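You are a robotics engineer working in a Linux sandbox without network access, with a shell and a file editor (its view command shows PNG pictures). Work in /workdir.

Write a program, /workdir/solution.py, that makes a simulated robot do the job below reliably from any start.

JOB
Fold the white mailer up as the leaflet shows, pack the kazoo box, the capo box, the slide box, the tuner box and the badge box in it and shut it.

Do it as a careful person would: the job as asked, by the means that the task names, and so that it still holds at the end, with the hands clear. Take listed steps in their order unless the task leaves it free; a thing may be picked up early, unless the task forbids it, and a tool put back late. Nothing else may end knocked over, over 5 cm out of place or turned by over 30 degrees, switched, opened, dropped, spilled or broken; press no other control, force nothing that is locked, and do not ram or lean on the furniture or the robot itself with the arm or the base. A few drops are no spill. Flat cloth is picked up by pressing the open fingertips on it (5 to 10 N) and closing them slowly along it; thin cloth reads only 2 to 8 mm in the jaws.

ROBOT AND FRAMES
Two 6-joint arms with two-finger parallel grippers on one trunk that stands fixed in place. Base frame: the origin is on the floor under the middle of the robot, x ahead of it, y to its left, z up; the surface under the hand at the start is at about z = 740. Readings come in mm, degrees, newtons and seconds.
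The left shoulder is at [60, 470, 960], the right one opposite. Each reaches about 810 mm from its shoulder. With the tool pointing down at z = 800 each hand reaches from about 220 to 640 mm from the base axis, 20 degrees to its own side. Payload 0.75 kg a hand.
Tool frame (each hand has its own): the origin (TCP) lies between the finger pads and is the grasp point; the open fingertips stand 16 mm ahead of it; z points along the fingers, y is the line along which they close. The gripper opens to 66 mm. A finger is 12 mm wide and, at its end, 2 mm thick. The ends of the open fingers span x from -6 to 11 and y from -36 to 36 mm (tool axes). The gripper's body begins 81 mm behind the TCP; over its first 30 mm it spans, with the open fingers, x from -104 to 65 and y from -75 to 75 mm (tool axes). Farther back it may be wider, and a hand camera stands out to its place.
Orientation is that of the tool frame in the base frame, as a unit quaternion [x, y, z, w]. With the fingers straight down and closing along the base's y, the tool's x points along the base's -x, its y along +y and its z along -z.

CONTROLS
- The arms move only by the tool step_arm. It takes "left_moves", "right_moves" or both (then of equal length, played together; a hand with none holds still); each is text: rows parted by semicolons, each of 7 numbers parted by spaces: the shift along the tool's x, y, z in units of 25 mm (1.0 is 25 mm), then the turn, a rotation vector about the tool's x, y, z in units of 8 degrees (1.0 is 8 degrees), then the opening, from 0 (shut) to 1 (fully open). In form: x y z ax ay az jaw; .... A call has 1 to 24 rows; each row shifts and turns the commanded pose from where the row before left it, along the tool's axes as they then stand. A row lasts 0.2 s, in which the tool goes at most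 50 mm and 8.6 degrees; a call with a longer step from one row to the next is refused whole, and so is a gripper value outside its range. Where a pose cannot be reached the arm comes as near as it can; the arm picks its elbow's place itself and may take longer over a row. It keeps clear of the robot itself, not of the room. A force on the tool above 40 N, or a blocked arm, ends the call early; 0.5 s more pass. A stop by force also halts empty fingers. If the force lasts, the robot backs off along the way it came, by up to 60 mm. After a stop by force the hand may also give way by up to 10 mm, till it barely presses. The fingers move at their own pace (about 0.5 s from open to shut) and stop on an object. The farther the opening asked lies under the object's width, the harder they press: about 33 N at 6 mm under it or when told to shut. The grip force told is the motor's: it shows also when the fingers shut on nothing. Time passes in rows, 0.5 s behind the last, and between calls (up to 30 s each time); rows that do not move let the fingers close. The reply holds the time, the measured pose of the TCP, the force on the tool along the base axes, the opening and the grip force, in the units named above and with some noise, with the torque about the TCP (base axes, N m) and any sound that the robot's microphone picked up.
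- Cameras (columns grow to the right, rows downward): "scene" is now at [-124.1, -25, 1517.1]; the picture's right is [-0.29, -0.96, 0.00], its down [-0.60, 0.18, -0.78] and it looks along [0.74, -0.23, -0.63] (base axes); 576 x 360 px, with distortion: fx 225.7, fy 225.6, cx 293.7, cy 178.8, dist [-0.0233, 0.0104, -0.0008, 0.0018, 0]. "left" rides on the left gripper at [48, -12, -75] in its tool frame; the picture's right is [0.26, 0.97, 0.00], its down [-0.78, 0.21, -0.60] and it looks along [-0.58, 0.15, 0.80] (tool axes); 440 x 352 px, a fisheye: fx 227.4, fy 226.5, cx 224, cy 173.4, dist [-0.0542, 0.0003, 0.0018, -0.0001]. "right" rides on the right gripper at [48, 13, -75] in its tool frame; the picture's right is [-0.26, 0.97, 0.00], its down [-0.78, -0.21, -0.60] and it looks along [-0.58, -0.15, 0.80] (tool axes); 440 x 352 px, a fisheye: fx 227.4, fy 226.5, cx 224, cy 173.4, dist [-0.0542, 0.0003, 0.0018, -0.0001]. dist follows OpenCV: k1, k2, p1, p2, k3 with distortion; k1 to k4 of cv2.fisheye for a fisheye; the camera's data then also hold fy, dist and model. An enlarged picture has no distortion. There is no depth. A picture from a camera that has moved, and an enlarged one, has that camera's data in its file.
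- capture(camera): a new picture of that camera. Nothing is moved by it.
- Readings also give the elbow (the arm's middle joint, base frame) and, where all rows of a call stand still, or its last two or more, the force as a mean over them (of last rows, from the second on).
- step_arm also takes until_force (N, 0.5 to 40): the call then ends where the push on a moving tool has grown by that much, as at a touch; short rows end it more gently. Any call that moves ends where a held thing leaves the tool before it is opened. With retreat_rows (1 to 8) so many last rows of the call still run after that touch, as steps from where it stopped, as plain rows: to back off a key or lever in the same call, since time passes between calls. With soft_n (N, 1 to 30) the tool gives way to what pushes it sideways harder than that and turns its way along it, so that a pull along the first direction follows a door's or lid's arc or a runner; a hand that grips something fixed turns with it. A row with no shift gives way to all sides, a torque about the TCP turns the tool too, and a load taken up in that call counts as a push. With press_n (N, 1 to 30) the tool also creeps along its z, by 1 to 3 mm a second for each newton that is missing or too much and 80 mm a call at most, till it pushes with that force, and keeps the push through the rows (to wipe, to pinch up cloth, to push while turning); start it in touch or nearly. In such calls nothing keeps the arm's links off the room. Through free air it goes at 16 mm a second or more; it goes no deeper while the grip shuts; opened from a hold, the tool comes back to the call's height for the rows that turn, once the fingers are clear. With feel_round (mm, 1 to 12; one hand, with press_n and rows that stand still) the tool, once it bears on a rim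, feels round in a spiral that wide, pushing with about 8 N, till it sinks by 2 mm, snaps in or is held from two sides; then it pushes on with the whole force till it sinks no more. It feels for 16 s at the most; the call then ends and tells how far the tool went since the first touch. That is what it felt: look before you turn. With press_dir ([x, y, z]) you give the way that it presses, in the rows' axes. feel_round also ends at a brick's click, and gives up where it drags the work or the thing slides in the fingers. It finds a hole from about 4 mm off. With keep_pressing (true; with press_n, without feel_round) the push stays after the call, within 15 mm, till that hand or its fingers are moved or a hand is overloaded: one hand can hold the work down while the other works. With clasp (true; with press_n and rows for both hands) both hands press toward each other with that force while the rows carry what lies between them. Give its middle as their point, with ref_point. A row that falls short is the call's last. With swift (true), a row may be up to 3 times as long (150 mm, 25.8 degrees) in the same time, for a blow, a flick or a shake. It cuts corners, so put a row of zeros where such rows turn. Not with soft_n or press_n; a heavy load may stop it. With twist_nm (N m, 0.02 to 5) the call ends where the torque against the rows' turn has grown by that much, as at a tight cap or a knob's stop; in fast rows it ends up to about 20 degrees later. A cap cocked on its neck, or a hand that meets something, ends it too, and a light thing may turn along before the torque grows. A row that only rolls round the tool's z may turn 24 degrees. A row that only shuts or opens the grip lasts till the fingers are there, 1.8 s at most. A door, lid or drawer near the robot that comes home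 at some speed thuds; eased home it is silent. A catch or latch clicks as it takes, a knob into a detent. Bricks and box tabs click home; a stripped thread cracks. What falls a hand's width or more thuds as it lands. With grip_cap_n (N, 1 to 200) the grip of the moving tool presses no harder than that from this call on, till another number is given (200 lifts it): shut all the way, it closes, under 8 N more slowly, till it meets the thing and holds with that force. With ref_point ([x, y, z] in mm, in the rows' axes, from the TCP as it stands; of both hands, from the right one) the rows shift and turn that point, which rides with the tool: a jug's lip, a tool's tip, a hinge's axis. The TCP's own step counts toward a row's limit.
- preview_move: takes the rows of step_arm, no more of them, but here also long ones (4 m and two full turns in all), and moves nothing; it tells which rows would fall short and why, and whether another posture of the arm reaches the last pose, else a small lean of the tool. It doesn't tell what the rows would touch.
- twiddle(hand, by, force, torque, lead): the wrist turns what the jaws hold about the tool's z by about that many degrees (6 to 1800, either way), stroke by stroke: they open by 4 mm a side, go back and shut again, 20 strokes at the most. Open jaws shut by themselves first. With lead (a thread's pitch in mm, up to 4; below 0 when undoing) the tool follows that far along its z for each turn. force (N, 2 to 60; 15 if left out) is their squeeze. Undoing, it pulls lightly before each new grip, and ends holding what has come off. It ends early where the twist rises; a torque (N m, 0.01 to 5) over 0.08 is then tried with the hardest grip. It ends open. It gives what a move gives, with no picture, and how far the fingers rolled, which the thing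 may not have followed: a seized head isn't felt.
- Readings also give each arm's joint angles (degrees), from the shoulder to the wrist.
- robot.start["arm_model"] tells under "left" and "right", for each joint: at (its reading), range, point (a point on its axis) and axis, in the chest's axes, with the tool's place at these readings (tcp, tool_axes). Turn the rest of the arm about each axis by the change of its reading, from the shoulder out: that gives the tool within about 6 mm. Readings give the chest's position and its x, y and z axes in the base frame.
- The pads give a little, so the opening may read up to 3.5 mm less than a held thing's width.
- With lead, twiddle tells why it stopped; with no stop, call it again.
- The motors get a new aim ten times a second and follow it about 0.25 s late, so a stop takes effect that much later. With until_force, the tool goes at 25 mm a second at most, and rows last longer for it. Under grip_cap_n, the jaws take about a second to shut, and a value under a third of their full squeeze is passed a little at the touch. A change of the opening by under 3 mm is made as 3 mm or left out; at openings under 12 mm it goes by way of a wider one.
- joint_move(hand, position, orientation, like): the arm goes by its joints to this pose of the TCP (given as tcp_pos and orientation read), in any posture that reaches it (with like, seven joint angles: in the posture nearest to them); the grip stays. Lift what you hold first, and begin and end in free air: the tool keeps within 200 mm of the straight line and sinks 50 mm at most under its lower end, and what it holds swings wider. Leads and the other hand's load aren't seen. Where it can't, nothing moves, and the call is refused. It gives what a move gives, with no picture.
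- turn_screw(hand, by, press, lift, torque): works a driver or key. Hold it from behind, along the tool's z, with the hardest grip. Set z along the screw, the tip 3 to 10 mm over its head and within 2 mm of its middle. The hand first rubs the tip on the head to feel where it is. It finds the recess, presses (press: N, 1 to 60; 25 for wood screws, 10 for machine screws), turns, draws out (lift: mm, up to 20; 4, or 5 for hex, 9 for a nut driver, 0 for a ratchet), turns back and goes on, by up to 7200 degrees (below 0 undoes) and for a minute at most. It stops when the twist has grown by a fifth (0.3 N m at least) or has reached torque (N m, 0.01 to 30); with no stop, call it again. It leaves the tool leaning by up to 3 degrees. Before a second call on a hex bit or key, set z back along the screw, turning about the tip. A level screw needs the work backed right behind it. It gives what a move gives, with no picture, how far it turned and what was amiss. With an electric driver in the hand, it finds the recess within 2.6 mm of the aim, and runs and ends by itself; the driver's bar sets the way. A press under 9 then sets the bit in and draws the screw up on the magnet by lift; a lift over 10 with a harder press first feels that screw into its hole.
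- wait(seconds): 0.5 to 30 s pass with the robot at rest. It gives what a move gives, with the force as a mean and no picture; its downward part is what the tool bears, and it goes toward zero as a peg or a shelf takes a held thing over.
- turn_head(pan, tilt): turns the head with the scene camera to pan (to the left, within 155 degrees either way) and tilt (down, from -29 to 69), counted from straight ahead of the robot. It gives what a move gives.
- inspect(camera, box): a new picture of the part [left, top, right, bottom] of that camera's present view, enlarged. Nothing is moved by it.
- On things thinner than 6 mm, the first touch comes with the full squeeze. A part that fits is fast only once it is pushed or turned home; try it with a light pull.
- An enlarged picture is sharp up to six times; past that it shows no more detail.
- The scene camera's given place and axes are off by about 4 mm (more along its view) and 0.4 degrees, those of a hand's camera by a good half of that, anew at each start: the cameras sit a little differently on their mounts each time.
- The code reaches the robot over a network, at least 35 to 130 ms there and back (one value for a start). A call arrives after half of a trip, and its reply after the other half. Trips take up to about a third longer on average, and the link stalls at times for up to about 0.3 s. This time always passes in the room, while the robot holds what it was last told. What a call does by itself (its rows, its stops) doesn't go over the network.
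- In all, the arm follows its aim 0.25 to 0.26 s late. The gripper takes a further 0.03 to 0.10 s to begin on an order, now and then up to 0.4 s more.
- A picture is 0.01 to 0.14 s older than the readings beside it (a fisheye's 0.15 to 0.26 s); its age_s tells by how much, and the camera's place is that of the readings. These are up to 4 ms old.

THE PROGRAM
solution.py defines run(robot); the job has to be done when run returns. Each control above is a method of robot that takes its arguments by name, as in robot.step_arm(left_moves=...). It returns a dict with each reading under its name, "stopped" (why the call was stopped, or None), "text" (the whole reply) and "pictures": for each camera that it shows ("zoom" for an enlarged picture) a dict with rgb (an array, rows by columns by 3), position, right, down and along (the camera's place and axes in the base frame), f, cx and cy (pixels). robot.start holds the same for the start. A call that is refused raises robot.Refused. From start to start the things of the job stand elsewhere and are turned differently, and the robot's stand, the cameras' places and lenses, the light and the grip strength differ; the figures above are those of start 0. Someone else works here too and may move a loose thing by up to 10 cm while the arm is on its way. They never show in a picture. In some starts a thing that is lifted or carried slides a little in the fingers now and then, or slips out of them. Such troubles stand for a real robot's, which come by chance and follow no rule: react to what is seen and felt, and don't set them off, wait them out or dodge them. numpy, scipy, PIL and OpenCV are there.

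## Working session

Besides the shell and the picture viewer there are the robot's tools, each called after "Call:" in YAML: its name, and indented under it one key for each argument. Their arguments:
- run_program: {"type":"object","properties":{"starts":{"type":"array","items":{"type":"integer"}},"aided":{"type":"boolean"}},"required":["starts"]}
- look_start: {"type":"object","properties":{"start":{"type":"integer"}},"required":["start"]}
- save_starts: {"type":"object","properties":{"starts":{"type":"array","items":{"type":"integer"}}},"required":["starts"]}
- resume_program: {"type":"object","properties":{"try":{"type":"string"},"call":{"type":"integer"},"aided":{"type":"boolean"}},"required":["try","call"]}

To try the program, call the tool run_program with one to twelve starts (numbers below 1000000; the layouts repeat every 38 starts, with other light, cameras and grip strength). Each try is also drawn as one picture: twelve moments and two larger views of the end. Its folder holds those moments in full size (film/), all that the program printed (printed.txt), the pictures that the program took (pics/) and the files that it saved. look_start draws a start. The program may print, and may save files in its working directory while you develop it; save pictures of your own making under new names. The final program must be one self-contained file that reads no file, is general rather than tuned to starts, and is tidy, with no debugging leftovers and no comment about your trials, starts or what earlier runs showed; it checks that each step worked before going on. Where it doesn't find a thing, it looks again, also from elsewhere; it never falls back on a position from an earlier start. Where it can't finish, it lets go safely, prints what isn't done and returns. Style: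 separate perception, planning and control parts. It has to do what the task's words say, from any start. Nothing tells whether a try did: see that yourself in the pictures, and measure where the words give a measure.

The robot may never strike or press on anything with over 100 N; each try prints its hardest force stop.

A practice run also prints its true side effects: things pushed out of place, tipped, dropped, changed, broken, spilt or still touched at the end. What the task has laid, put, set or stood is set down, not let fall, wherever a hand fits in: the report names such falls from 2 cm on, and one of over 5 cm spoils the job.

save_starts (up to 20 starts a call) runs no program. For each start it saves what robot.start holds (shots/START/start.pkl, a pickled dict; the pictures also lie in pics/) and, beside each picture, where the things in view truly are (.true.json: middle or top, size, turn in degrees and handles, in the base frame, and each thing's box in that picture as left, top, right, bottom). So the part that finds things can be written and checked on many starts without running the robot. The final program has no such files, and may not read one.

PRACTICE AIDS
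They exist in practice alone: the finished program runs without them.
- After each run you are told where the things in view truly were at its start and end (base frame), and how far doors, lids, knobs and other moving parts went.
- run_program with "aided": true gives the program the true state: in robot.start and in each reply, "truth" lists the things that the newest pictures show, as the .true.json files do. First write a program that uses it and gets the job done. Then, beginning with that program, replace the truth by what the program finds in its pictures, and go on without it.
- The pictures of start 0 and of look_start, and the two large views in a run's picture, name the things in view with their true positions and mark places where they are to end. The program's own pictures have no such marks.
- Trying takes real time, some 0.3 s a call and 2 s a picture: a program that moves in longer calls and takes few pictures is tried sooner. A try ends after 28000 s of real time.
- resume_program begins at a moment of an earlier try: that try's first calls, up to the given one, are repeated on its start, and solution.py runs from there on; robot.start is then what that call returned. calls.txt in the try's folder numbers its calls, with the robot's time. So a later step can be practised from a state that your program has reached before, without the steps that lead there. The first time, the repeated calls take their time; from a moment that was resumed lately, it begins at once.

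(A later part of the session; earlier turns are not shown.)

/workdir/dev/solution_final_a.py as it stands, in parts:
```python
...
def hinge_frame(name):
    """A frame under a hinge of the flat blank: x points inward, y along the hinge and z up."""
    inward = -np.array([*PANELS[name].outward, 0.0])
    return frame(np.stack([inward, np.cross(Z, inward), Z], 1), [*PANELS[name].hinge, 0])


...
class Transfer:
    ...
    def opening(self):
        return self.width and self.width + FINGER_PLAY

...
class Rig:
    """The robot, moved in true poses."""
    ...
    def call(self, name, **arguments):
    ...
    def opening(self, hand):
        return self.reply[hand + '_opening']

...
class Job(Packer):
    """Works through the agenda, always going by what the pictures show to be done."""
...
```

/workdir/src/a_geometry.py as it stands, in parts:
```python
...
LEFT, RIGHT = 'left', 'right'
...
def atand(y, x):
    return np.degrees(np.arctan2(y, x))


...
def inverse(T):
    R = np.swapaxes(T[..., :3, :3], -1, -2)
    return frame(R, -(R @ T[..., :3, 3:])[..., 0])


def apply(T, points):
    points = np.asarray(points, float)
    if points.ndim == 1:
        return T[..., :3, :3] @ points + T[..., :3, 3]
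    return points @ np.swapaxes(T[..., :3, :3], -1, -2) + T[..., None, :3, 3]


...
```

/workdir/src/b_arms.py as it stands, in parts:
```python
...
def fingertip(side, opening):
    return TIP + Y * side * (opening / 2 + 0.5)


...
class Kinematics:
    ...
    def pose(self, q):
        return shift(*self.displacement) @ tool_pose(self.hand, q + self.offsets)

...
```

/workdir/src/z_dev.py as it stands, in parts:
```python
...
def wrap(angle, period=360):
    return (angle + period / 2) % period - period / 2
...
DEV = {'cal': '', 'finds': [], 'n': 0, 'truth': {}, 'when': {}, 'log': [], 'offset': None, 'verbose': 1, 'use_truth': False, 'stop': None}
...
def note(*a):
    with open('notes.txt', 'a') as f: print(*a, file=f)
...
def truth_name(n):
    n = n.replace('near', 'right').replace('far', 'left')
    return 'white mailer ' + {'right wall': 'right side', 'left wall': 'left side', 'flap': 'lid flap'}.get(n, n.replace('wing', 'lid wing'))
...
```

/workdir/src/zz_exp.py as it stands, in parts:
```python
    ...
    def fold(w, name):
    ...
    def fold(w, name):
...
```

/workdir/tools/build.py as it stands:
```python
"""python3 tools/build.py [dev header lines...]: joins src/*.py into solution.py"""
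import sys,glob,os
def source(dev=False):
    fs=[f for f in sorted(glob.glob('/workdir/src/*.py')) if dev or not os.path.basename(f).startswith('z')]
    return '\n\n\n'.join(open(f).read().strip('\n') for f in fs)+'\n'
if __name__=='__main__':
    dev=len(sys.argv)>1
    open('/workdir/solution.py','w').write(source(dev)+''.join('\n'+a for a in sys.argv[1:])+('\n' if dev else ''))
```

Call:
run_program:
  starts: [97,76,77,82]
  aided: true

```text
start 97: the program ran to its end; ended at 2123 s after 1279 calls; force stops 2, the hardest at 41 N; side effects: none; picture: runs/124_start97/film.png
truly, at the start (base frame, mm): white mailer middle [374.0, -350.0, 741.0], turned 154.0 degrees; kazoo box middle [401.0, 201.0, 760.0], turned 9.0 degrees; white mailer inside top [373.0, -352.0, 743.0], turned 154.0 degrees; capo box middle [408.0, 129.0, 759.0], turned 2.0 degrees; slide box middle [415.0, 56.0, 761.0], turned 11.0 degrees; tuner box middle [379.0, -25.0, 760.0], turned 3.0 degrees; badge box middle [467.0, -16.0, 758.0], turned 10.0 degrees; white mailer wall top middle [438.0, -217.0, 741.0], turned to -0.0 degrees (shut 90.0, open 0.0); white mailer front wall middle [425.0, -244.0, 741.0], turned to -0.0 degrees (shut 90.0, open 0.0); white mailer inner wall middle [451.0, -190.0, 741.0], turned to -0.0 degrees (shut 90.0, open 0.0); white mailer right front ear middle [305.0, -186.0, 741.0], turned to -0.0 degrees (shut 90.0, open 0.0); white mailer left front ear middle [545.0, -302.0, 741.0], turned to -0.0 degrees (shut 90.0, open 0.0); mailer leaflet middle [670.0, -249.0, 873.0], turned -88.0 degrees; order board middle [412.0, 84.0, 744.0], turned 6.0 degrees; white mailer right side middle [254.0, -292.0, 741.0], turned to 0.0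 degrees (shut 90.0, open 0.0); white mailer left side middle [494.0, -408.0, 741.0], turned to 0.0 degrees (shut 90.0, open 0.0)
truly, at the end (base frame, mm): white mailer middle [438.0, -197.0, 741.0], turned -176.0 degrees; capo box middle [443.0, -229.0, 753.0], turned -86.0 degrees; slide box middle [380.0, -239.0, 755.0], turned -86.0 degrees; tuner box middle [372.0, -167.0, 754.0], turned -177.0 degrees; badge box middle [438.0, -156.0, 752.0], turned 94.0 degrees; white mailer back wall middle [444.0, -288.0, 768.0], turned to 90.2 degrees (shut 90.0, open 0.0); white mailer right lid wing middle [336.0, -204.0, 773.0], turned to 89.1 degrees (shut 90.0, open 0.0); white mailer right side middle [332.0, -203.0, 768.0], turned to 89.2 degrees (shut 90.0, open 0.0)
truly, parts that move: white mailer wall top turns from 90 (shut) to 0 (open) degrees: -0 at the start, -0.1 to 97.4 on the way, 80.3 at the end; white mailer front wall turns from 90 (shut) to 0 (open) degrees: -0 at the start, -0 to 90.6 on the way, 89.5 at the end; white mailer inner wall turns from 90 (shut) to 0 (open) degrees: -0 at the start, -0.1 to 109.5 on the way, 98.9 at the end; white mailer right front ear turns from 90 (shut) to 0 (open) degrees: -0 at the start, -20.9 to 130.4 on the way, 89.6 at the end; white mailer left front ear turns from 90 (shut) to 0 (open) degrees: -0 at the start, -20.5 to 131.9 on the way, 89.6 at the end; white mailer right side turns from 90 (shut) to 0 (open) degrees: 0 at the start, 0 to 145.9 on the way, 89.2 at the end; white mailer left side turns from 90 (shut) to 0 (open) degrees: 0 at the start, 0 to 146.3 on the way, 89.2 at the end; white mailer right back ear turns from 90 (shut) to 0 (open) degrees: 0 at the start, -21.1 to 126.6 on the way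, 89.8 at the end
Setback: the far wall stands at 1 degrees only.
Setback: the far wall stands at 1 degrees only.
STOP call 325 stopped in row 1 (right hand): the force on the tool passed its limit at 40 N (the readings are from after the
Setback: stopped in row 1 (right hand): the force on the tool passed its limit at 40 N (the reading.
Setback: the far wing stands at 1 degrees only.
Setback: the far wing stands at 1 degrees only.
STOP call 924 stopped in row 1 (right hand): the force on the tool passed its limit at 41 N (the readings are from after the
The mailer is folded, packed and shut.

start 76: the program ran to its end; ended at 1944 s after 1103 calls; force stops 0; side effects: none; picture: runs/124_start76/film.png
truly, at the start (base frame, mm): white mailer middle [492.0, -301.0, 741.0], turned -165.0 degrees; kazoo box middle [610.0, 35.0, 760.0], turned -129.0 degrees; white mailer inside top [492.0, -303.0, 743.0], turned -165.0 degrees; capo box middle [556.0, 84.0, 759.0], turned -136.0 degrees; slide box middle [501.0, 133.0, 761.0], turned -127.0 degrees; tuner box middle [473.0, 217.0, 760.0], turned -135.0 degrees; badge box middle [414.0, 151.0, 758.0], turned -128.0 degrees; white mailer right front ear middle [333.0, -222.0, 741.0], turned to -0.0 degrees (shut 90.0, open 0.0); white mailer wall top middle [453.0, -158.0, 741.0], turned to -0.0 degrees (shut 90.0, open 0.0); white mailer front wall middle [461.0, -187.0, 741.0], turned to -0.0 degrees (shut 90.0, open 0.0); white mailer inner wall middle [446.0, -130.0, 741.0], turned to -0.0 degrees (shut 90.0, open 0.0); white mailer right side middle [363.0, -335.0, 741.0], turned to 0.0 degrees (shut 90.0, open 0.0); order board middle [522.0, 114.0, 744.0], turned -132.0 degrees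; white mailer left front ear middle [590.0, -153.0, 741.0], turned to -0.0 degrees (shut 90.0, open 0.0); white mailer left side middle [620.0, -267.0, 741.0], turned to 0.0 degrees (shut 90.0, open 0.0); white mailer right back ear middle [393.0, -449.0, 741.0], turned to 0.0 degrees (shut 90.0, open 0.0)
truly, at the end (base frame, mm): white mailer middle [480.0, -181.0, 741.0], turned -172.0 degrees; badge box middle [477.0, -143.0, 752.0], turned 97.0 degrees; white mailer back wall middle [493.0, -273.0, 768.0], turned to 87.7 degrees (shut 90.0, open 0.0)
truly, parts that move: white mailer right front ear turns from 90 (shut) to 0 (open) degrees: -0 at the start, -28.4 to 137.5 on the way, 89.6 at the end; white mailer wall top turns from 90 (shut) to 0 (open) degrees: -0 at the start, -0.1 to 97.5 on the way, 81.9 at the end; white mailer front wall turns from 90 (shut) to 0 (open) degrees: -0 at the start, -0 to 90.6 on the way, 89.5 at the end; white mailer inner wall turns from 90 (shut) to 0 (open) degrees: -0 at the start, -0.1 to 109.8 on the way, 97.3 at the end; white mailer right side turns from 90 (shut) to 0 (open) degrees: 0 at the start, 0 to 149.1 on the way, 89.4 at the end; white mailer left front ear turns from 90 (shut) to 0 (open) degrees: -0 at the start, -30.4 to 131.6 on the way, 89.6 at the end; white mailer left side turns from 90 (shut) to 0 (open) degrees: 0 at the start, 0 to 148.7 on the way, 89.4 at the end; white mailer right back ear turns from 90 (shut) to 0 (open) degrees: 0 at the start, -28.5 to 136.1 on the way, 89.5 at the end
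Setback: the kazoo box did not slide.
The mailer is folded, packed and shut.

start 77: the program ran to its end; ended at 1974 s after 1149 calls; force stops 1, the hardest at 41 N; side effects: none; picture: runs/124_start77/film.png
truly, at the start (base frame, mm): white mailer middle [473.0, -246.0, 741.0], turned -178.0 degrees; kazoo box middle [419.0, 36.0, 760.0], turned -176.0 degrees; white mailer inside top [473.0, -248.0, 743.0], turned -178.0 degrees; capo box middle [418.0, 109.0, 759.0], turned 177.0 degrees; slide box middle [417.0, 182.0, 761.0], turned -174.0 degrees; tuner box middle [460.0, 260.0, 760.0], turned 178.0 degrees; badge box middle [372.0, 258.0, 758.0], turned -175.0 degrees; order board middle [417.0, 154.0, 744.0], turned -179.0 degrees; white mailer right front ear middle [336.0, -132.0, 741.0], turned to -0.0 degrees (shut 90.0, open 0.0); white mailer wall top middle [468.0, -98.0, 741.0], turned to -0.0 degrees (shut 90.0, open 0.0); white mailer inner wall middle [467.0, -68.0, 741.0], turned to -0.0 degrees (shut 90.0, open 0.0); white mailer front wall middle [469.0, -128.0, 741.0], turned to -0.0 degrees (shut 90.0, open 0.0); white mailer right side middle [340.0, -250.0, 741.0], turned to 0.0 degrees (shut 90.0, open 0.0); white mailer left front ear middle [602.0, -124.0, 741.0], turned to -0.0 degrees (shut 90.0, open 0.0); white mailer right back ear middle [344.0, -367.0, 741.0], turned to 0.0 degrees (shut 90.0, open 0.0); white mailer back wall middle [477.0, -364.0, 741.0], turned to -0.0 degrees (shut 90.0, open 0.0)
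truly, at the end (base frame, mm): white mailer middle [446.0, -177.0, 741.0], turned -170.0 degrees; white mailer inside top [446.0, -179.0, 743.0], turned -170.0 degrees; badge box middle [444.0, -140.0, 752.0], turned -170.0 degrees; white mailer back wall middle [462.0, -268.0, 768.0], turned to 87.9 degrees (shut 90.0, open 0.0); white mailer right lid wing middle [346.0, -198.0, 771.0], turned to 91.3 degrees (shut 90.0, open 0.0); white mailer right side middle [341.0, -195.0, 768.0], turned to 89.5 degrees (shut 90.0, open 0.0)
truly, parts that move: white mailer right front ear turns from 90 (shut) to 0 (open) degrees: -0 at the start, -29.5 to 133.3 on the way, 89.6 at the end; white mailer wall top turns from 90 (shut) to 0 (open) degrees: -0 at the start, -0.1 to 97.4 on the way, 80.9 at the end; white mailer inner wall turns from 90 (shut) to 0 (open) degrees: -0 at the start, -0.1 to 109.5 on the way, 98.3 at the end; white mailer front wall turns from 90 (shut) to 0 (open) degrees: -0 at the start, -0 to 90.7 on the way, 89.5 at the end; white mailer right side turns from 90 (shut) to 0 (open) degrees: 0 at the start, 0 to 149.2 on the way, 89.5 at the end; white mailer left front ear turns from 90 (shut) to 0 (open) degrees: -0 at the start, -13.9 to 119.9 on the way, 89.6 at the end; white mailer right back ear turns from 90 (shut) to 0 (open) degrees: 0 at the start, -29.7 to 129.6 on the way, 89.7 at the end; white mailer back wall turns from 90 (shut) to 0 (open) degrees: -0 at the start, -0.6 to 90.5 on the way, 87.9 at the end
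STOP call 159 stopped in row 2 (right hand): the force on the tool passed its limit at 41 N (the readings are from after the
Setback: the capo box does not stay where it was seen.
Setback: the tuner box is not held.
The mailer is folded, packed and shut.

start 82: the program ran to its end; ended at 1895 s after 1058 calls; force stops 1, the hardest at 43 N; side effects: none; picture: runs/124_start82/film.png
truly, at the start (base frame, mm): white mailer middle [302.0, -416.0, 741.0], turned 156.0 degrees; kazoo box middle [217.0, 66.0, 760.0], turned 102.0 degrees; white mailer inside top [301.0, -418.0, 743.0], turned 156.0 degrees; capo box middle [289.0, 77.0, 759.0], turned 95.0 degrees; slide box middle [361.0, 88.0, 761.0], turned 104.0 degrees; tuner box middle [444.0, 56.0, 760.0], turned 96.0 degrees; badge box middle [430.0, 143.0, 758.0], turned 103.0 degrees; order board middle [333.0, 84.0, 744.0], turned 99.0 degrees; mailer leaflet middle [619.0, -315.0, 873.0], turned -74.0 degrees; white mailer left front ear middle [471.0, -363.0, 741.0], turned to -0.0 degrees (shut 90.0, open 0.0); white mailer left side middle [423.0, -471.0, 741.0], turned to 0.0 degrees (shut 90.0, open 0.0); white mailer front wall middle [350.0, -308.0, 741.0], turned to -0.0 degrees (shut 90.0, open 0.0); white mailer wall top middle [362.0, -281.0, 741.0], turned to -0.0 degrees (shut 90.0, open 0.0); white mailer inner wall middle [374.0, -254.0, 741.0], turned to 0.0 degrees (shut 90.0, open 0.0); white mailer left back ear middle [375.0, -578.0, 741.0], turned to 0.0 degrees (shut 90.0, open 0.0); white mailer back wall middle [253.0, -524.0, 741.0], turned to -0.0 degrees (shut 90.0, open 0.0)
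truly, at the end (base frame, mm): white mailer middle [357.0, -238.0, 741.0], turned -177.0 degrees; white mailer inside top [357.0, -240.0, 743.0], turned -177.0 degrees; badge box middle [359.0, -202.0, 752.0], turned -87.0 degrees; white mailer back wall middle [362.0, -330.0, 768.0], turned to 87.7 degrees (shut 90.0, open 0.0); white mailer lid middle [358.0, -245.0, 794.0], turned to 92.8 degrees (shut 90.0, open 0.0); white mailer right lid wing middle [256.0, -247.0, 773.0], turned to 90.6 degrees (shut 90.0, open 0.0); white mailer right side middle [251.0, -243.0, 768.0], turned to 89.4 degrees (shut 90.0, open 0.0)
truly, parts that move: white mailer left front ear turns from 90 (shut) to 0 (open) degrees: -0 at the start, -25.6 to 133 on the way, 89.6 at the end; white mailer left side turns from 90 (shut) to 0 (open) degrees: 0 at the start, 0 to 147.9 on the way, 89.4 at the end; white mailer front wall turns from 90 (shut) to 0 (open) degrees: -0 at the start, -0.3 to 90.6 on the way, 89.5 at the end; white mailer wall top turns from 90 (shut) to 0 (open) degrees: -0 at the start, -0.1 to 96.4 on the way, 81.9 at the end; white mailer inner wall turns from 90 (shut) to 0 (open) degrees: 0 at the start, 0 to 103.5 on the way, 97.3 at the end; white mailer left back ear turns from 90 (shut) to 0 (open) degrees: 0 at the start, -25.7 to 131 on the way, 89.8 at the end; white mailer back wall turns from 90 (shut) to 0 (open) degrees: -0 at the start, -0.5 to 90.5 on the way, 87.7 at the end; white mailer right side turns from 90 (shut) to 0 (open) degrees: 0 at the start, 0 to 147.5 on the way, 89.4 at the end
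STOP call 238 right hand out of reach, approached as far as the arm can: row 1 (row 1: the arm would meet the robot's body; 
Setback: out of reach.
STOP call 360 stopped in row 9 (right hand): the force on the tool passed its limit at 43 N (the readings are from after the
STOP call 464 left hand out of reach, approached as far as the arm can: row 10 (row 10: the arm would meet the robot's body;
Setback: out of reach.
The mailer is folded, packed and shut.
```

```bash
cd /workdir; cat > tools/rub.py <<'E'
import glob,re,sys
for f in sorted(sum([glob.glob(f'/workdir/runs/{r}*/notes.txt') for r in sys.argv[1:]],[])):
    L=open(f).read().split('\n'); print(f.split('/')[-2])
    for i,l in enumerate(L):
        if not l.startswith('fold '): continue
        j=i+1
        while j<len(L) and L[j].startswith(' '): j+=1
        b=L[i:j]; lv=[k for k,x in enumerate(b) if 'level' in x]
        if lv: print('  ',l[5:].split(' t=')[0],'|',' '.join(x.strip().replace('touch ','') for x in b[lv[0]-1:] if x[2]!=' ' and 'hand' not in x)[:150])
E
python3 tools/rub.py 124; cat tools/dry2.py | head -40; tail -5 /tmp/o1
```

```text
124_start76
   far wall @124 | rise -1.2 push 27 reads 29 in 3 level -2.0 rub 0.5 z 0.9 -> 0.2 d 62.1 -> 58.3 (1, -8) look 151 (462,-429,194.7) fw=11
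   near wall @254 | rise -0.3 push 19 reads 27 in 3 level -2.0 rub 0.5 z 0.5 -> -0.0 d 58.0 -> 58.0 (1, 0) look 282 (506,-370,213.0) nw=9
   far wing @511 | rise -1.6 push 27 reads 27 in 4 level -2.5 rub 1.0 z 0.4 -> 0.2 d 57.8 -> 57.0 (1, 8) look 538 (436,-222,177.4) fwg=14
   near wing @601 | rise -0.2 push 25 reads 27 in 3 level -2.0 rub 0.5 z 0.6 -> 0.3 d 54.8 -> 54.8 (1, 0) look 626 (462,-204,189.8) nwg=16
   flap @670 | rise -0.9 push 25 reads 27 in 3 level -2.5 rub 1.0 z 0.8 -> 0.3 d 60.6 -> 54.4 (1, 0) look 695 (470,-189,188.6) fl=12
124_start77
   near wall @108 | rise -1.2 push 20 reads 26 in 2 level -2.0 rub 1.0 z 0.7 -> 0.2 d 60.8 -> 60.5 (1, 0) look 134 (476,-248,181.9) nw=5
   near wall @135 | rise -1.4 push 27 reads 32 in 4 level -1.5 rub 1.0 z 1.0 -> 0.2 d 60.5 -> 60.8 (1, 0)
   far wall @231 | rise -2.3 push 25 reads 26 in 3 level -2.0 rub 0.5 z 0.5 -> 0.1 d 60.2 -> 59.5 (1, 8) look 257 (400,-283,177.1) fw=10
   near wing @512 | rise -1.5 push 24 reads 29 in 3 level -1.5 rub 1.0 z 0.8 -> 0.3 d 57.9 -> 58.2 (1, 8) look 541 (458,-194,189.7) nwg=17
   far wing @603 | rise -2.3 push 24 reads 28 in 4 level -1.5 rub 1.0 z 0.9 -> -0.1 d 59.5 -> 58.9 (1, 8) look 634 (529,-177,158.9) fwg=17
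   flap @687 | rise -1.3 push 25 reads 26 in 3 level -1.5 rub 1.0 z 1.1 -> 0.0 d 62.1 -> 62.1 (1, 0) look 716 (527,-176,157.8) fl=20 ERR [0.9 0.5 0.1] {'fl': -4}
124_start82
   far wall @110 | rise -1.7 push 26 reads 30 in 3 level -2.5 rub 0.5 z 0.4 -> 0.2 d 59.5 -> 57.5 (1, 8) look 135 (292,-409,155.4) fw=10
   near wall @244 | rise -0.9 push 23 reads 26 in 3 level -2.0 rub 0.5 z 0.4 -> -0.0 d 59.2 -> 59.2 (1, 8) look 269 (411,-384,190.7) nw=11 unclear look 272 (411,-384,190.
   far wing @531 | rise -1.5 push 25 reads 26 in 3 level -2.5 rub 0.0 z 0.2 -> 0.2 d 56.8 -> 56.8 (-1, 8) look 555 (373,-266,185.7) fwg=18
   near wing @612 | rise -0.4 push 26 reads 27 in 3 level -1.5 rub 0.5 z 0.6 -> 0.2 d 58.2 -> 58.2 (1, 0) look 640 (350,-376,207.7) nwg=18
   flap @686 | rise -1.0 push 28 reads 26 in 3 level -2.0 rub 1.0 z 1.0 -> 0.0 d 55.9 -> 55.6 (1, 0) look 712 (345,-365,207.1) fl=14
124_start97
   far wall @110 | rise -0.7 push 24 reads 29 in 3 level -2.0 rub 2.0 z 0.9 -> 0.4 d 61.2 -> 46.6 (1, 0) look 140 (360,-342,154.3)
   far wall @145 | rise -0.5 push 25 reads 26 in 3 level -2.0 rub 2.0 z 1.0 -> 0.5 d 62.9 -> 52.0 (1, 0) look 175 (346,-336,154.6)
   far wall @180 | rise -0.6 push 29 reads 27 in 3 level -2.0 rub 0.5 z 0.7 -> 0.0 d 61.5 -> 58.8 (1, 0) look 206 (333,-331,153.9) fw=10
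   near wall @303 | rise -0.7 push 20 reads 30 in 3 level -2.0
   near wall @332 | rise -0.8 push 20 reads 34 in 2 level -2.0 rub 1.0 z 0.7 -> -0.1 d 58.5 -> 58.5 (1, 0) look 360 (430,-305,179.4) nw=2 unclear look 364 (430,-305,179.2
   near wall @365 | rise -0.7 push 24 reads 32 in 3 level -1.5 rub 1.0 z 1.2 -> -0.1 d 59.5 -> 59.5 (1, 0) look 393 (434,-305,179.3) nw=10
   near wing @598 | rise -0.6 push 25 reads 28 in 3 level -2.5 rub 0.5 z 0.9 -> -0.0 d 53.4 -> 53.4 (1, 0) look 624 (414,-234,185.3)
   near wing @625 | rise -0.5 push 20 reads 26 in 2 level -1.5 rub 1.0 z 0.7 -> 0.2 d 57.5 -> 57.5 (1, 0) look 650 (415,-234,185.2) nwg=17
   far wing @713 | rise -0.7 push 29 reads 29 in 3 level -2.5 rub 0.5 z 0.4 -> 0.2 d 57.5 -> 52.4 (-1, 8) look 739 (386,-329,188.9)
   far wing @744 | rise -0.8 push 24 reads 27 in 3 level -1.5 rub 1.0 z 0.7 -> 0.3 d 59.2 -> 59.2 (-1, 8) look 772 (381,-329,189.0)
   far wing @790 | rise -0.8 push 26 reads 27 in 3 level -1.5 rub 2.0 z 0.7 -> 0.3 d 57.8 -> 50.7 (-1, 8) look 822 (353,-331,195.7) fwg=13
   flap @872 | rise -0.6 push 29 reads 26 in 3 level -2.0 rub 1.0 z 0.6 -> 0.2 d 57.5 -> 56.8 (1, 0) look 899 (334,-319,193.4) fl=9
   flap @900 | rise -0.6 push 28 reads 26 in 3 level -2.0 rub 1.0 z 0.9 -> 0.1 d 55.8 -> 55.1 (1, 0)
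"""runs the job on the kinematic fake: every expectation comes true"""
from S import *
import S, fake
D='/tmp/dry'+sys.argv[1]; os.makedirs(D,exist_ok=True); os.chdir(D)
def prepare(w):
    p,w.survey,o=layout(s); w.room=Room(w.survey); w.mailer=Mailer(p); w.scene=Shot(w.rig.robot.start['pictures']['scene']); DEV['boxes']=o['boxes']
    for h in SIDE: w.rig.anchor(h); w.rig.line(h, shift(290 - w.rig.goal(h)[0, 3], -60 * SIDE[h], 30) @ w.rig.goal(h), step=30)
    w.park(RIGHT,LEFT)
def look(w):
    w.doubt=Doubt(); return True
def locate(w,item,hand=None):
    if item.name not in w.boxes:
        t=start(s)[1][item.name]; w.boxes[item.name]=Box(item,lying([*t['centre'][:2],t['yaw']],749),np.array(item.size,float))
    return w.boxes[item.name]
Packer.locate=locate; Workshop.look_from_hand=lambda *a:None; Packer.check_held=lambda *a:None; Packer.last_look=lambda w,b,h:b
Rig.touch_down=lambda *a:(-2.,15.); Job.MOST_ROUNDS=90; _et=Folding.enter_tabs; Folding.enter_tabs=lambda w,s:(_et(w,s),setattr(w.rig,'clicks',2)); _op=Rig.opening; Rig.opening=lambda r,h:max(_op(r,h),8*(sys._getframe(1).f_code.co_name=='tuck_in')); Folding.level=lambda *a:-2.3; Job.prepare=prepare; Job.draw_back=lambda w:None; Workshop.look=look; Rig.settle=lambda *a:None; Rig.pose=Rig.goal; Job.take_step=S._take
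def sl(w,b,t):
    L=Packer.locate; Packer.locate=lambda w,i,h=None: Box(i,t.goal,b.size)
    try: dev_slide(w,b,t)
    finally: Packer.locate=L
    w.boxes[b.item.name]=Box(b.item,t.goal,b.size)
Packer.slide_box=sl
_nm=StationPlanner.next_move
def nm(self,step,m):
    r=_nm(self,step,m); note("move?",step,r and (round(r.worth,1),round(r.leeway,1),type(r.stroke).__name__,getattr(r.stroke,"name",""),r.stroke.variant,r.stroke.merits(self.arms,self.room(step),m.pose[None]).max().round(1),r.stroke.bind(self.arms,self.room(step),m.pose) and "")); return r
StationPlanner.next_move=nm
for s in map(int,sys.argv[1:]):
    if os.path.exists('notes.txt'): os.remove('notes.txt')
    r=fake.Fake(s); t=time.time(); DEV['n']=0; print(s,end=' '); run(r); print('  ',' '.join(l.split()[3][0]+l.split()[5] for l in open('notes.txt') if l.startswith('  pick')),'rows',r.rows,'calls',DEV['n'],'%.0fs'%(time.time()-t),flush=True)
    stroke.start_at(self.rub_down(stroke, *levelled))
                    ~~~~~~~~~~~~~^^^^^^^^^^^^^^^^^^^
TypeError: Value after * must be an iterable, not float

    rows 133 calls 17 9s
```

```bash
cd /workdir; sed -i 's/Folding.level=lambda \*a:-2.3/Folding.level=lambda *a:(-2.3,1e4)/' tools/dry2.py; cat >> src/zz_exp.py <<'E'
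def lift_trace(rows=2):
    f = Job.catch_edge; fold = Job.fold; S = {}
    def show(rig, w, call):
        F = w.mailer.pose @ hinge_frame(S['name']); P = inverse(F) @ rig.pose(RIGHT); d = rig.opening(RIGHT); r = rig.reply
        t = sorted([apply(P, fingertip(s, d)) for s in (1, -1)], key=lambda p: -p[0]); call(rig, 'capture', camera='right'); T = DEV['truth']; m = T['white mailer']
        note('    %d lean %.1f roll %.1f yaw %.1f in %s out %s d %.1f g %.1f F %s' % (DEV['n'], atand(-P[0, 2], -P[2, 2]), atand(-P[1, 2], -P[2, 2]), wrap(atand(P[1, 1], P[0, 1]), 180), t[0], t[1], d, r['right_finger_force'], np.round(F[:3, :3].T @ r['right_contact_force'])),
             'a', T[truth_name(S['name'])]['now'], 'lid', T[truth_name('lid')]['now'], m['centre'])
    def g(w, *a):
        f(w, *a); call = S['call'] = Rig.call; Rig.ROWS_PER_CALL = rows; show(w.rig, w, call); n = [0]
        def c(rig, name, **kw):
            r = call(rig, name, **kw); n[0] += 1
            if name == 'step_arm' and n[0] <= 14 // rows: show(rig, w, call)
            return r
        Rig.call = c
    def h(w, name):
        S['name'] = name; call = Rig.call
        try: fold(w, name)
        finally: Rig.call = call; Rig.ROWS_PER_CALL = 24
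    Job.catch_edge = g; Job.fold = h
E
python3 tools/build.py "resumed('124_start97',598,'124_start97',744)" "lift_trace()" "only(1)"
```

```text
(no output)
```

Call:
resume_program:
  try: "124_start97"
  call: 744
  aided: true

```text
start 97: the program ran to its end; ended at 1296 s after 57 calls; force stops 1, the hardest at 40 N; side effects: none; picture: runs/125_start97/film.png
truly, at the start (base frame, mm): white mailer middle [374.0, -350.0, 741.0], turned 154.0 degrees; kazoo box middle [401.0, 201.0, 760.0], turned 9.0 degrees; white mailer inside top [373.0, -352.0, 743.0], turned 154.0 degrees; capo box middle [408.0, 129.0, 759.0], turned 2.0 degrees; slide box middle [415.0, 56.0, 761.0], turned 11.0 degrees; tuner box middle [379.0, -25.0, 760.0], turned 3.0 degrees; badge box middle [467.0, -16.0, 758.0], turned 10.0 degrees; white mailer wall top middle [438.0, -217.0, 741.0], turned to -0.0 degrees (shut 90.0, open 0.0); white mailer front wall middle [425.0, -244.0, 741.0], turned to -0.0 degrees (shut 90.0, open 0.0); white mailer inner wall middle [451.0, -190.0, 741.0], turned to -0.0 degrees (shut 90.0, open 0.0); white mailer right front ear middle [305.0, -186.0, 741.0], turned to -0.0 degrees (shut 90.0, open 0.0); white mailer left front ear middle [545.0, -302.0, 741.0], turned to -0.0 degrees (shut 90.0, open 0.0); mailer leaflet middle [670.0, -249.0, 873.0], turned -88.0 degrees; order board middle [412.0, 84.0, 744.0], turned 6.0 degrees; white mailer right side middle [254.0, -292.0, 741.0], turned to 0.0 degrees (shut 90.0, open 0.0); white mailer left side middle [494.0, -408.0, 741.0], turned to 0.0 degrees (shut 90.0, open 0.0)
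truly, at the end (base frame, mm): white mailer middle [380.0, -334.0, 742.0], turned -171.0 degrees; kazoo box middle [401.0, 201.0, 760.0], turned 9.0 degrees; white mailer inside top [380.0, -335.0, 743.0], turned -171.0 degrees; capo box middle [408.0, 129.0, 759.0], turned 2.0 degrees; slide box middle [415.0, 56.0, 761.0], turned 11.0 degrees; tuner box middle [379.0, -25.0, 760.0], turned 3.0 degrees; badge box middle [467.0, -16.0, 758.0], turned 10.0 degrees; white mailer right lid wing middle [315.0, -581.0, 762.0], turned to 89.5 degrees (shut 90.0, open 0.0); white mailer right back ear middle [317.0, -441.0, 769.0], turned to 73.3 degrees (shut 90.0, open 0.0); white mailer lid middle [416.0, -562.0, 741.0], turned to 0.0 degrees (shut 90.0, open 0.0); white mailer back wall middle [398.0, -450.0, 742.0], turned to -0.0 degrees (shut 90.0, open 0.0); white mailer right side middle [274.0, -350.0, 768.0], turned to 88.7 degrees (shut 90.0, open 0.0); white mailer left back ear middle [472.0, -416.0, 769.0], turned to 75.1 degrees (shut 90.0, open 0.0); white mailer lid flap middle [433.0, -669.0, 742.0], turned to 0.3 degrees (shut 90.0, open 0.0); white mailer left lid wing middle [537.0, -547.0, 747.0], turned to 16.4 degrees (shut 90.0, open 0.0); white mailer wall top middle [366.0, -246.0, 795.0], turned to 79.8 degrees (shut 90.0, open 0.0)
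truly, parts that move: white mailer wall top turns from 90 (shut) to 0 (open) degrees: -0 at the start, -0.1 to 97.4 on the way, 79.8 at the end; white mailer front wall turns from 90 (shut) to 0 (open) degrees: -0 at the start, -0 to 90.6 on the way, 89.6 at the end; white mailer inner wall turns from 90 (shut) to 0 (open) degrees: -0 at the start, -0.1 to 109.5 on the way, 99.3 at the end; white mailer right front ear turns from 90 (shut) to 0 (open) degrees: -0 at the start, -20.9 to 130.4 on the way, 89.6 at the end; white mailer left front ear turns from 90 (shut) to 0 (open) degrees: -0 at the start, -20.5 to 131.9 on the way, 89.6 at the end; white mailer right side turns from 90 (shut) to 0 (open) degrees: 0 at the start, 0 to 145.9 on the way, 88.7 at the end; white mailer left side turns from 90 (shut) to 0 (open) degrees: 0 at the start, 0 to 146.3 on the way, 88.7 at the end; white mailer right back ear turns from 90 (shut) to 0 (open) degrees: 0 at the start, -21.1 to 126.6 on the way, 73.3 at the end
Stopping: too many attempts. Not done: far wing, flap, back wall, packing the kazoo box and the capo box and the slide box and the tuner box and the badge box, lid.
```

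```bash
cd /workdir; cut -c1-200 runs/125_start97/notes.txt
```

```text
resumed 124_start97 744
fold far wing @744 t=1234
  look 746 (386,-329,188.9) FW=90 wt=80 iw=99 nw=89 nwg=90 nfe=90 nbe=73 fw=89 ffe=90 fbe=75 
  touch rise -0.5 push 29 reads 27 in 3
  level -2.0
  rub 0.5 z 0.3 -> 0.0 d 55.1 -> 55.4 (-1, 8)
    767 lean -2.6 roll 8.1 yaw 0.2 in [15.1 -5.4  3.3] out [-41.3  -5.6   0.7] d 55.4 g 6.0 F [-11.   1.  14.] a 0.0 lid 0.0 [386.0, -332.0, 742.0]
    769 lean 0.0 roll 8.0 yaw 0.1 in [16.4 -5.7  3.4] out [-39.7  -5.7   3.5] d 55.1 g 6.3 F [-17.   4.  16.] a 3.2 lid 0.0 [384.0, -332.0, 742.0]
    771 lean 2.8 roll 7.8 yaw 0.1 in [17.4 -5.6  3.1] out [-38.6  -5.7   5.8] d 55.1 g 5.8 F [-17.   3.  16.] a 6.7 lid 0.1 [384.0, -332.0, 742.0]
    773 lean 5.7 roll 7.9 yaw 0.2 in [17.9 -6.1  3.2] out [-37.5  -6.2   8.7] d 54.7 g 4.9 F [-16.   4.  16.] a 10.2 lid 0.0 [383.0, -332.0, 742.0]
    775 lean 8.9 roll 8.1 yaw 0.2 in [18.2 -5.8  3.1] out [-36.8  -5.9  11.7] d 54.7 g 5.9 F [-16.   4.  17.] a 14.1 lid 0.0 [382.0, -332.0, 742.0]
    777 lean 11.6 roll 8.5 yaw 0.1 in [18.2 -5.8  3.4] out [-36.1  -5.9  14.5] d 54.4 g 4.7 F [-17.   4.  16.] a 17.5 lid 0.1 [382.0, -332.0, 742.0]
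    779 lean 14.5 roll 8.5 yaw 0.3 in [19.2 -6.   3.3] out [-34.1  -6.2  17.2] d 54.1 g 6.0 F [-16.   4.  16.] a 20.6 lid 0.0 [381.0, -332.0, 742.0]
    781 lean 17.5 roll 8.4 yaw 0.2 in [19.2 -6.2  3.4] out [-32.9  -6.3  19.9] d 53.7 g 4.6 F [-15.   3.  17.] a 24.3 lid 0.1 [381.0, -332.0, 742.0]
  look 798 (378,-332,189.3) fwg=16 
  hand 800 far wing 17 -> 15 true 16
let_go @800 t=1291
end 801 cpu 7
```

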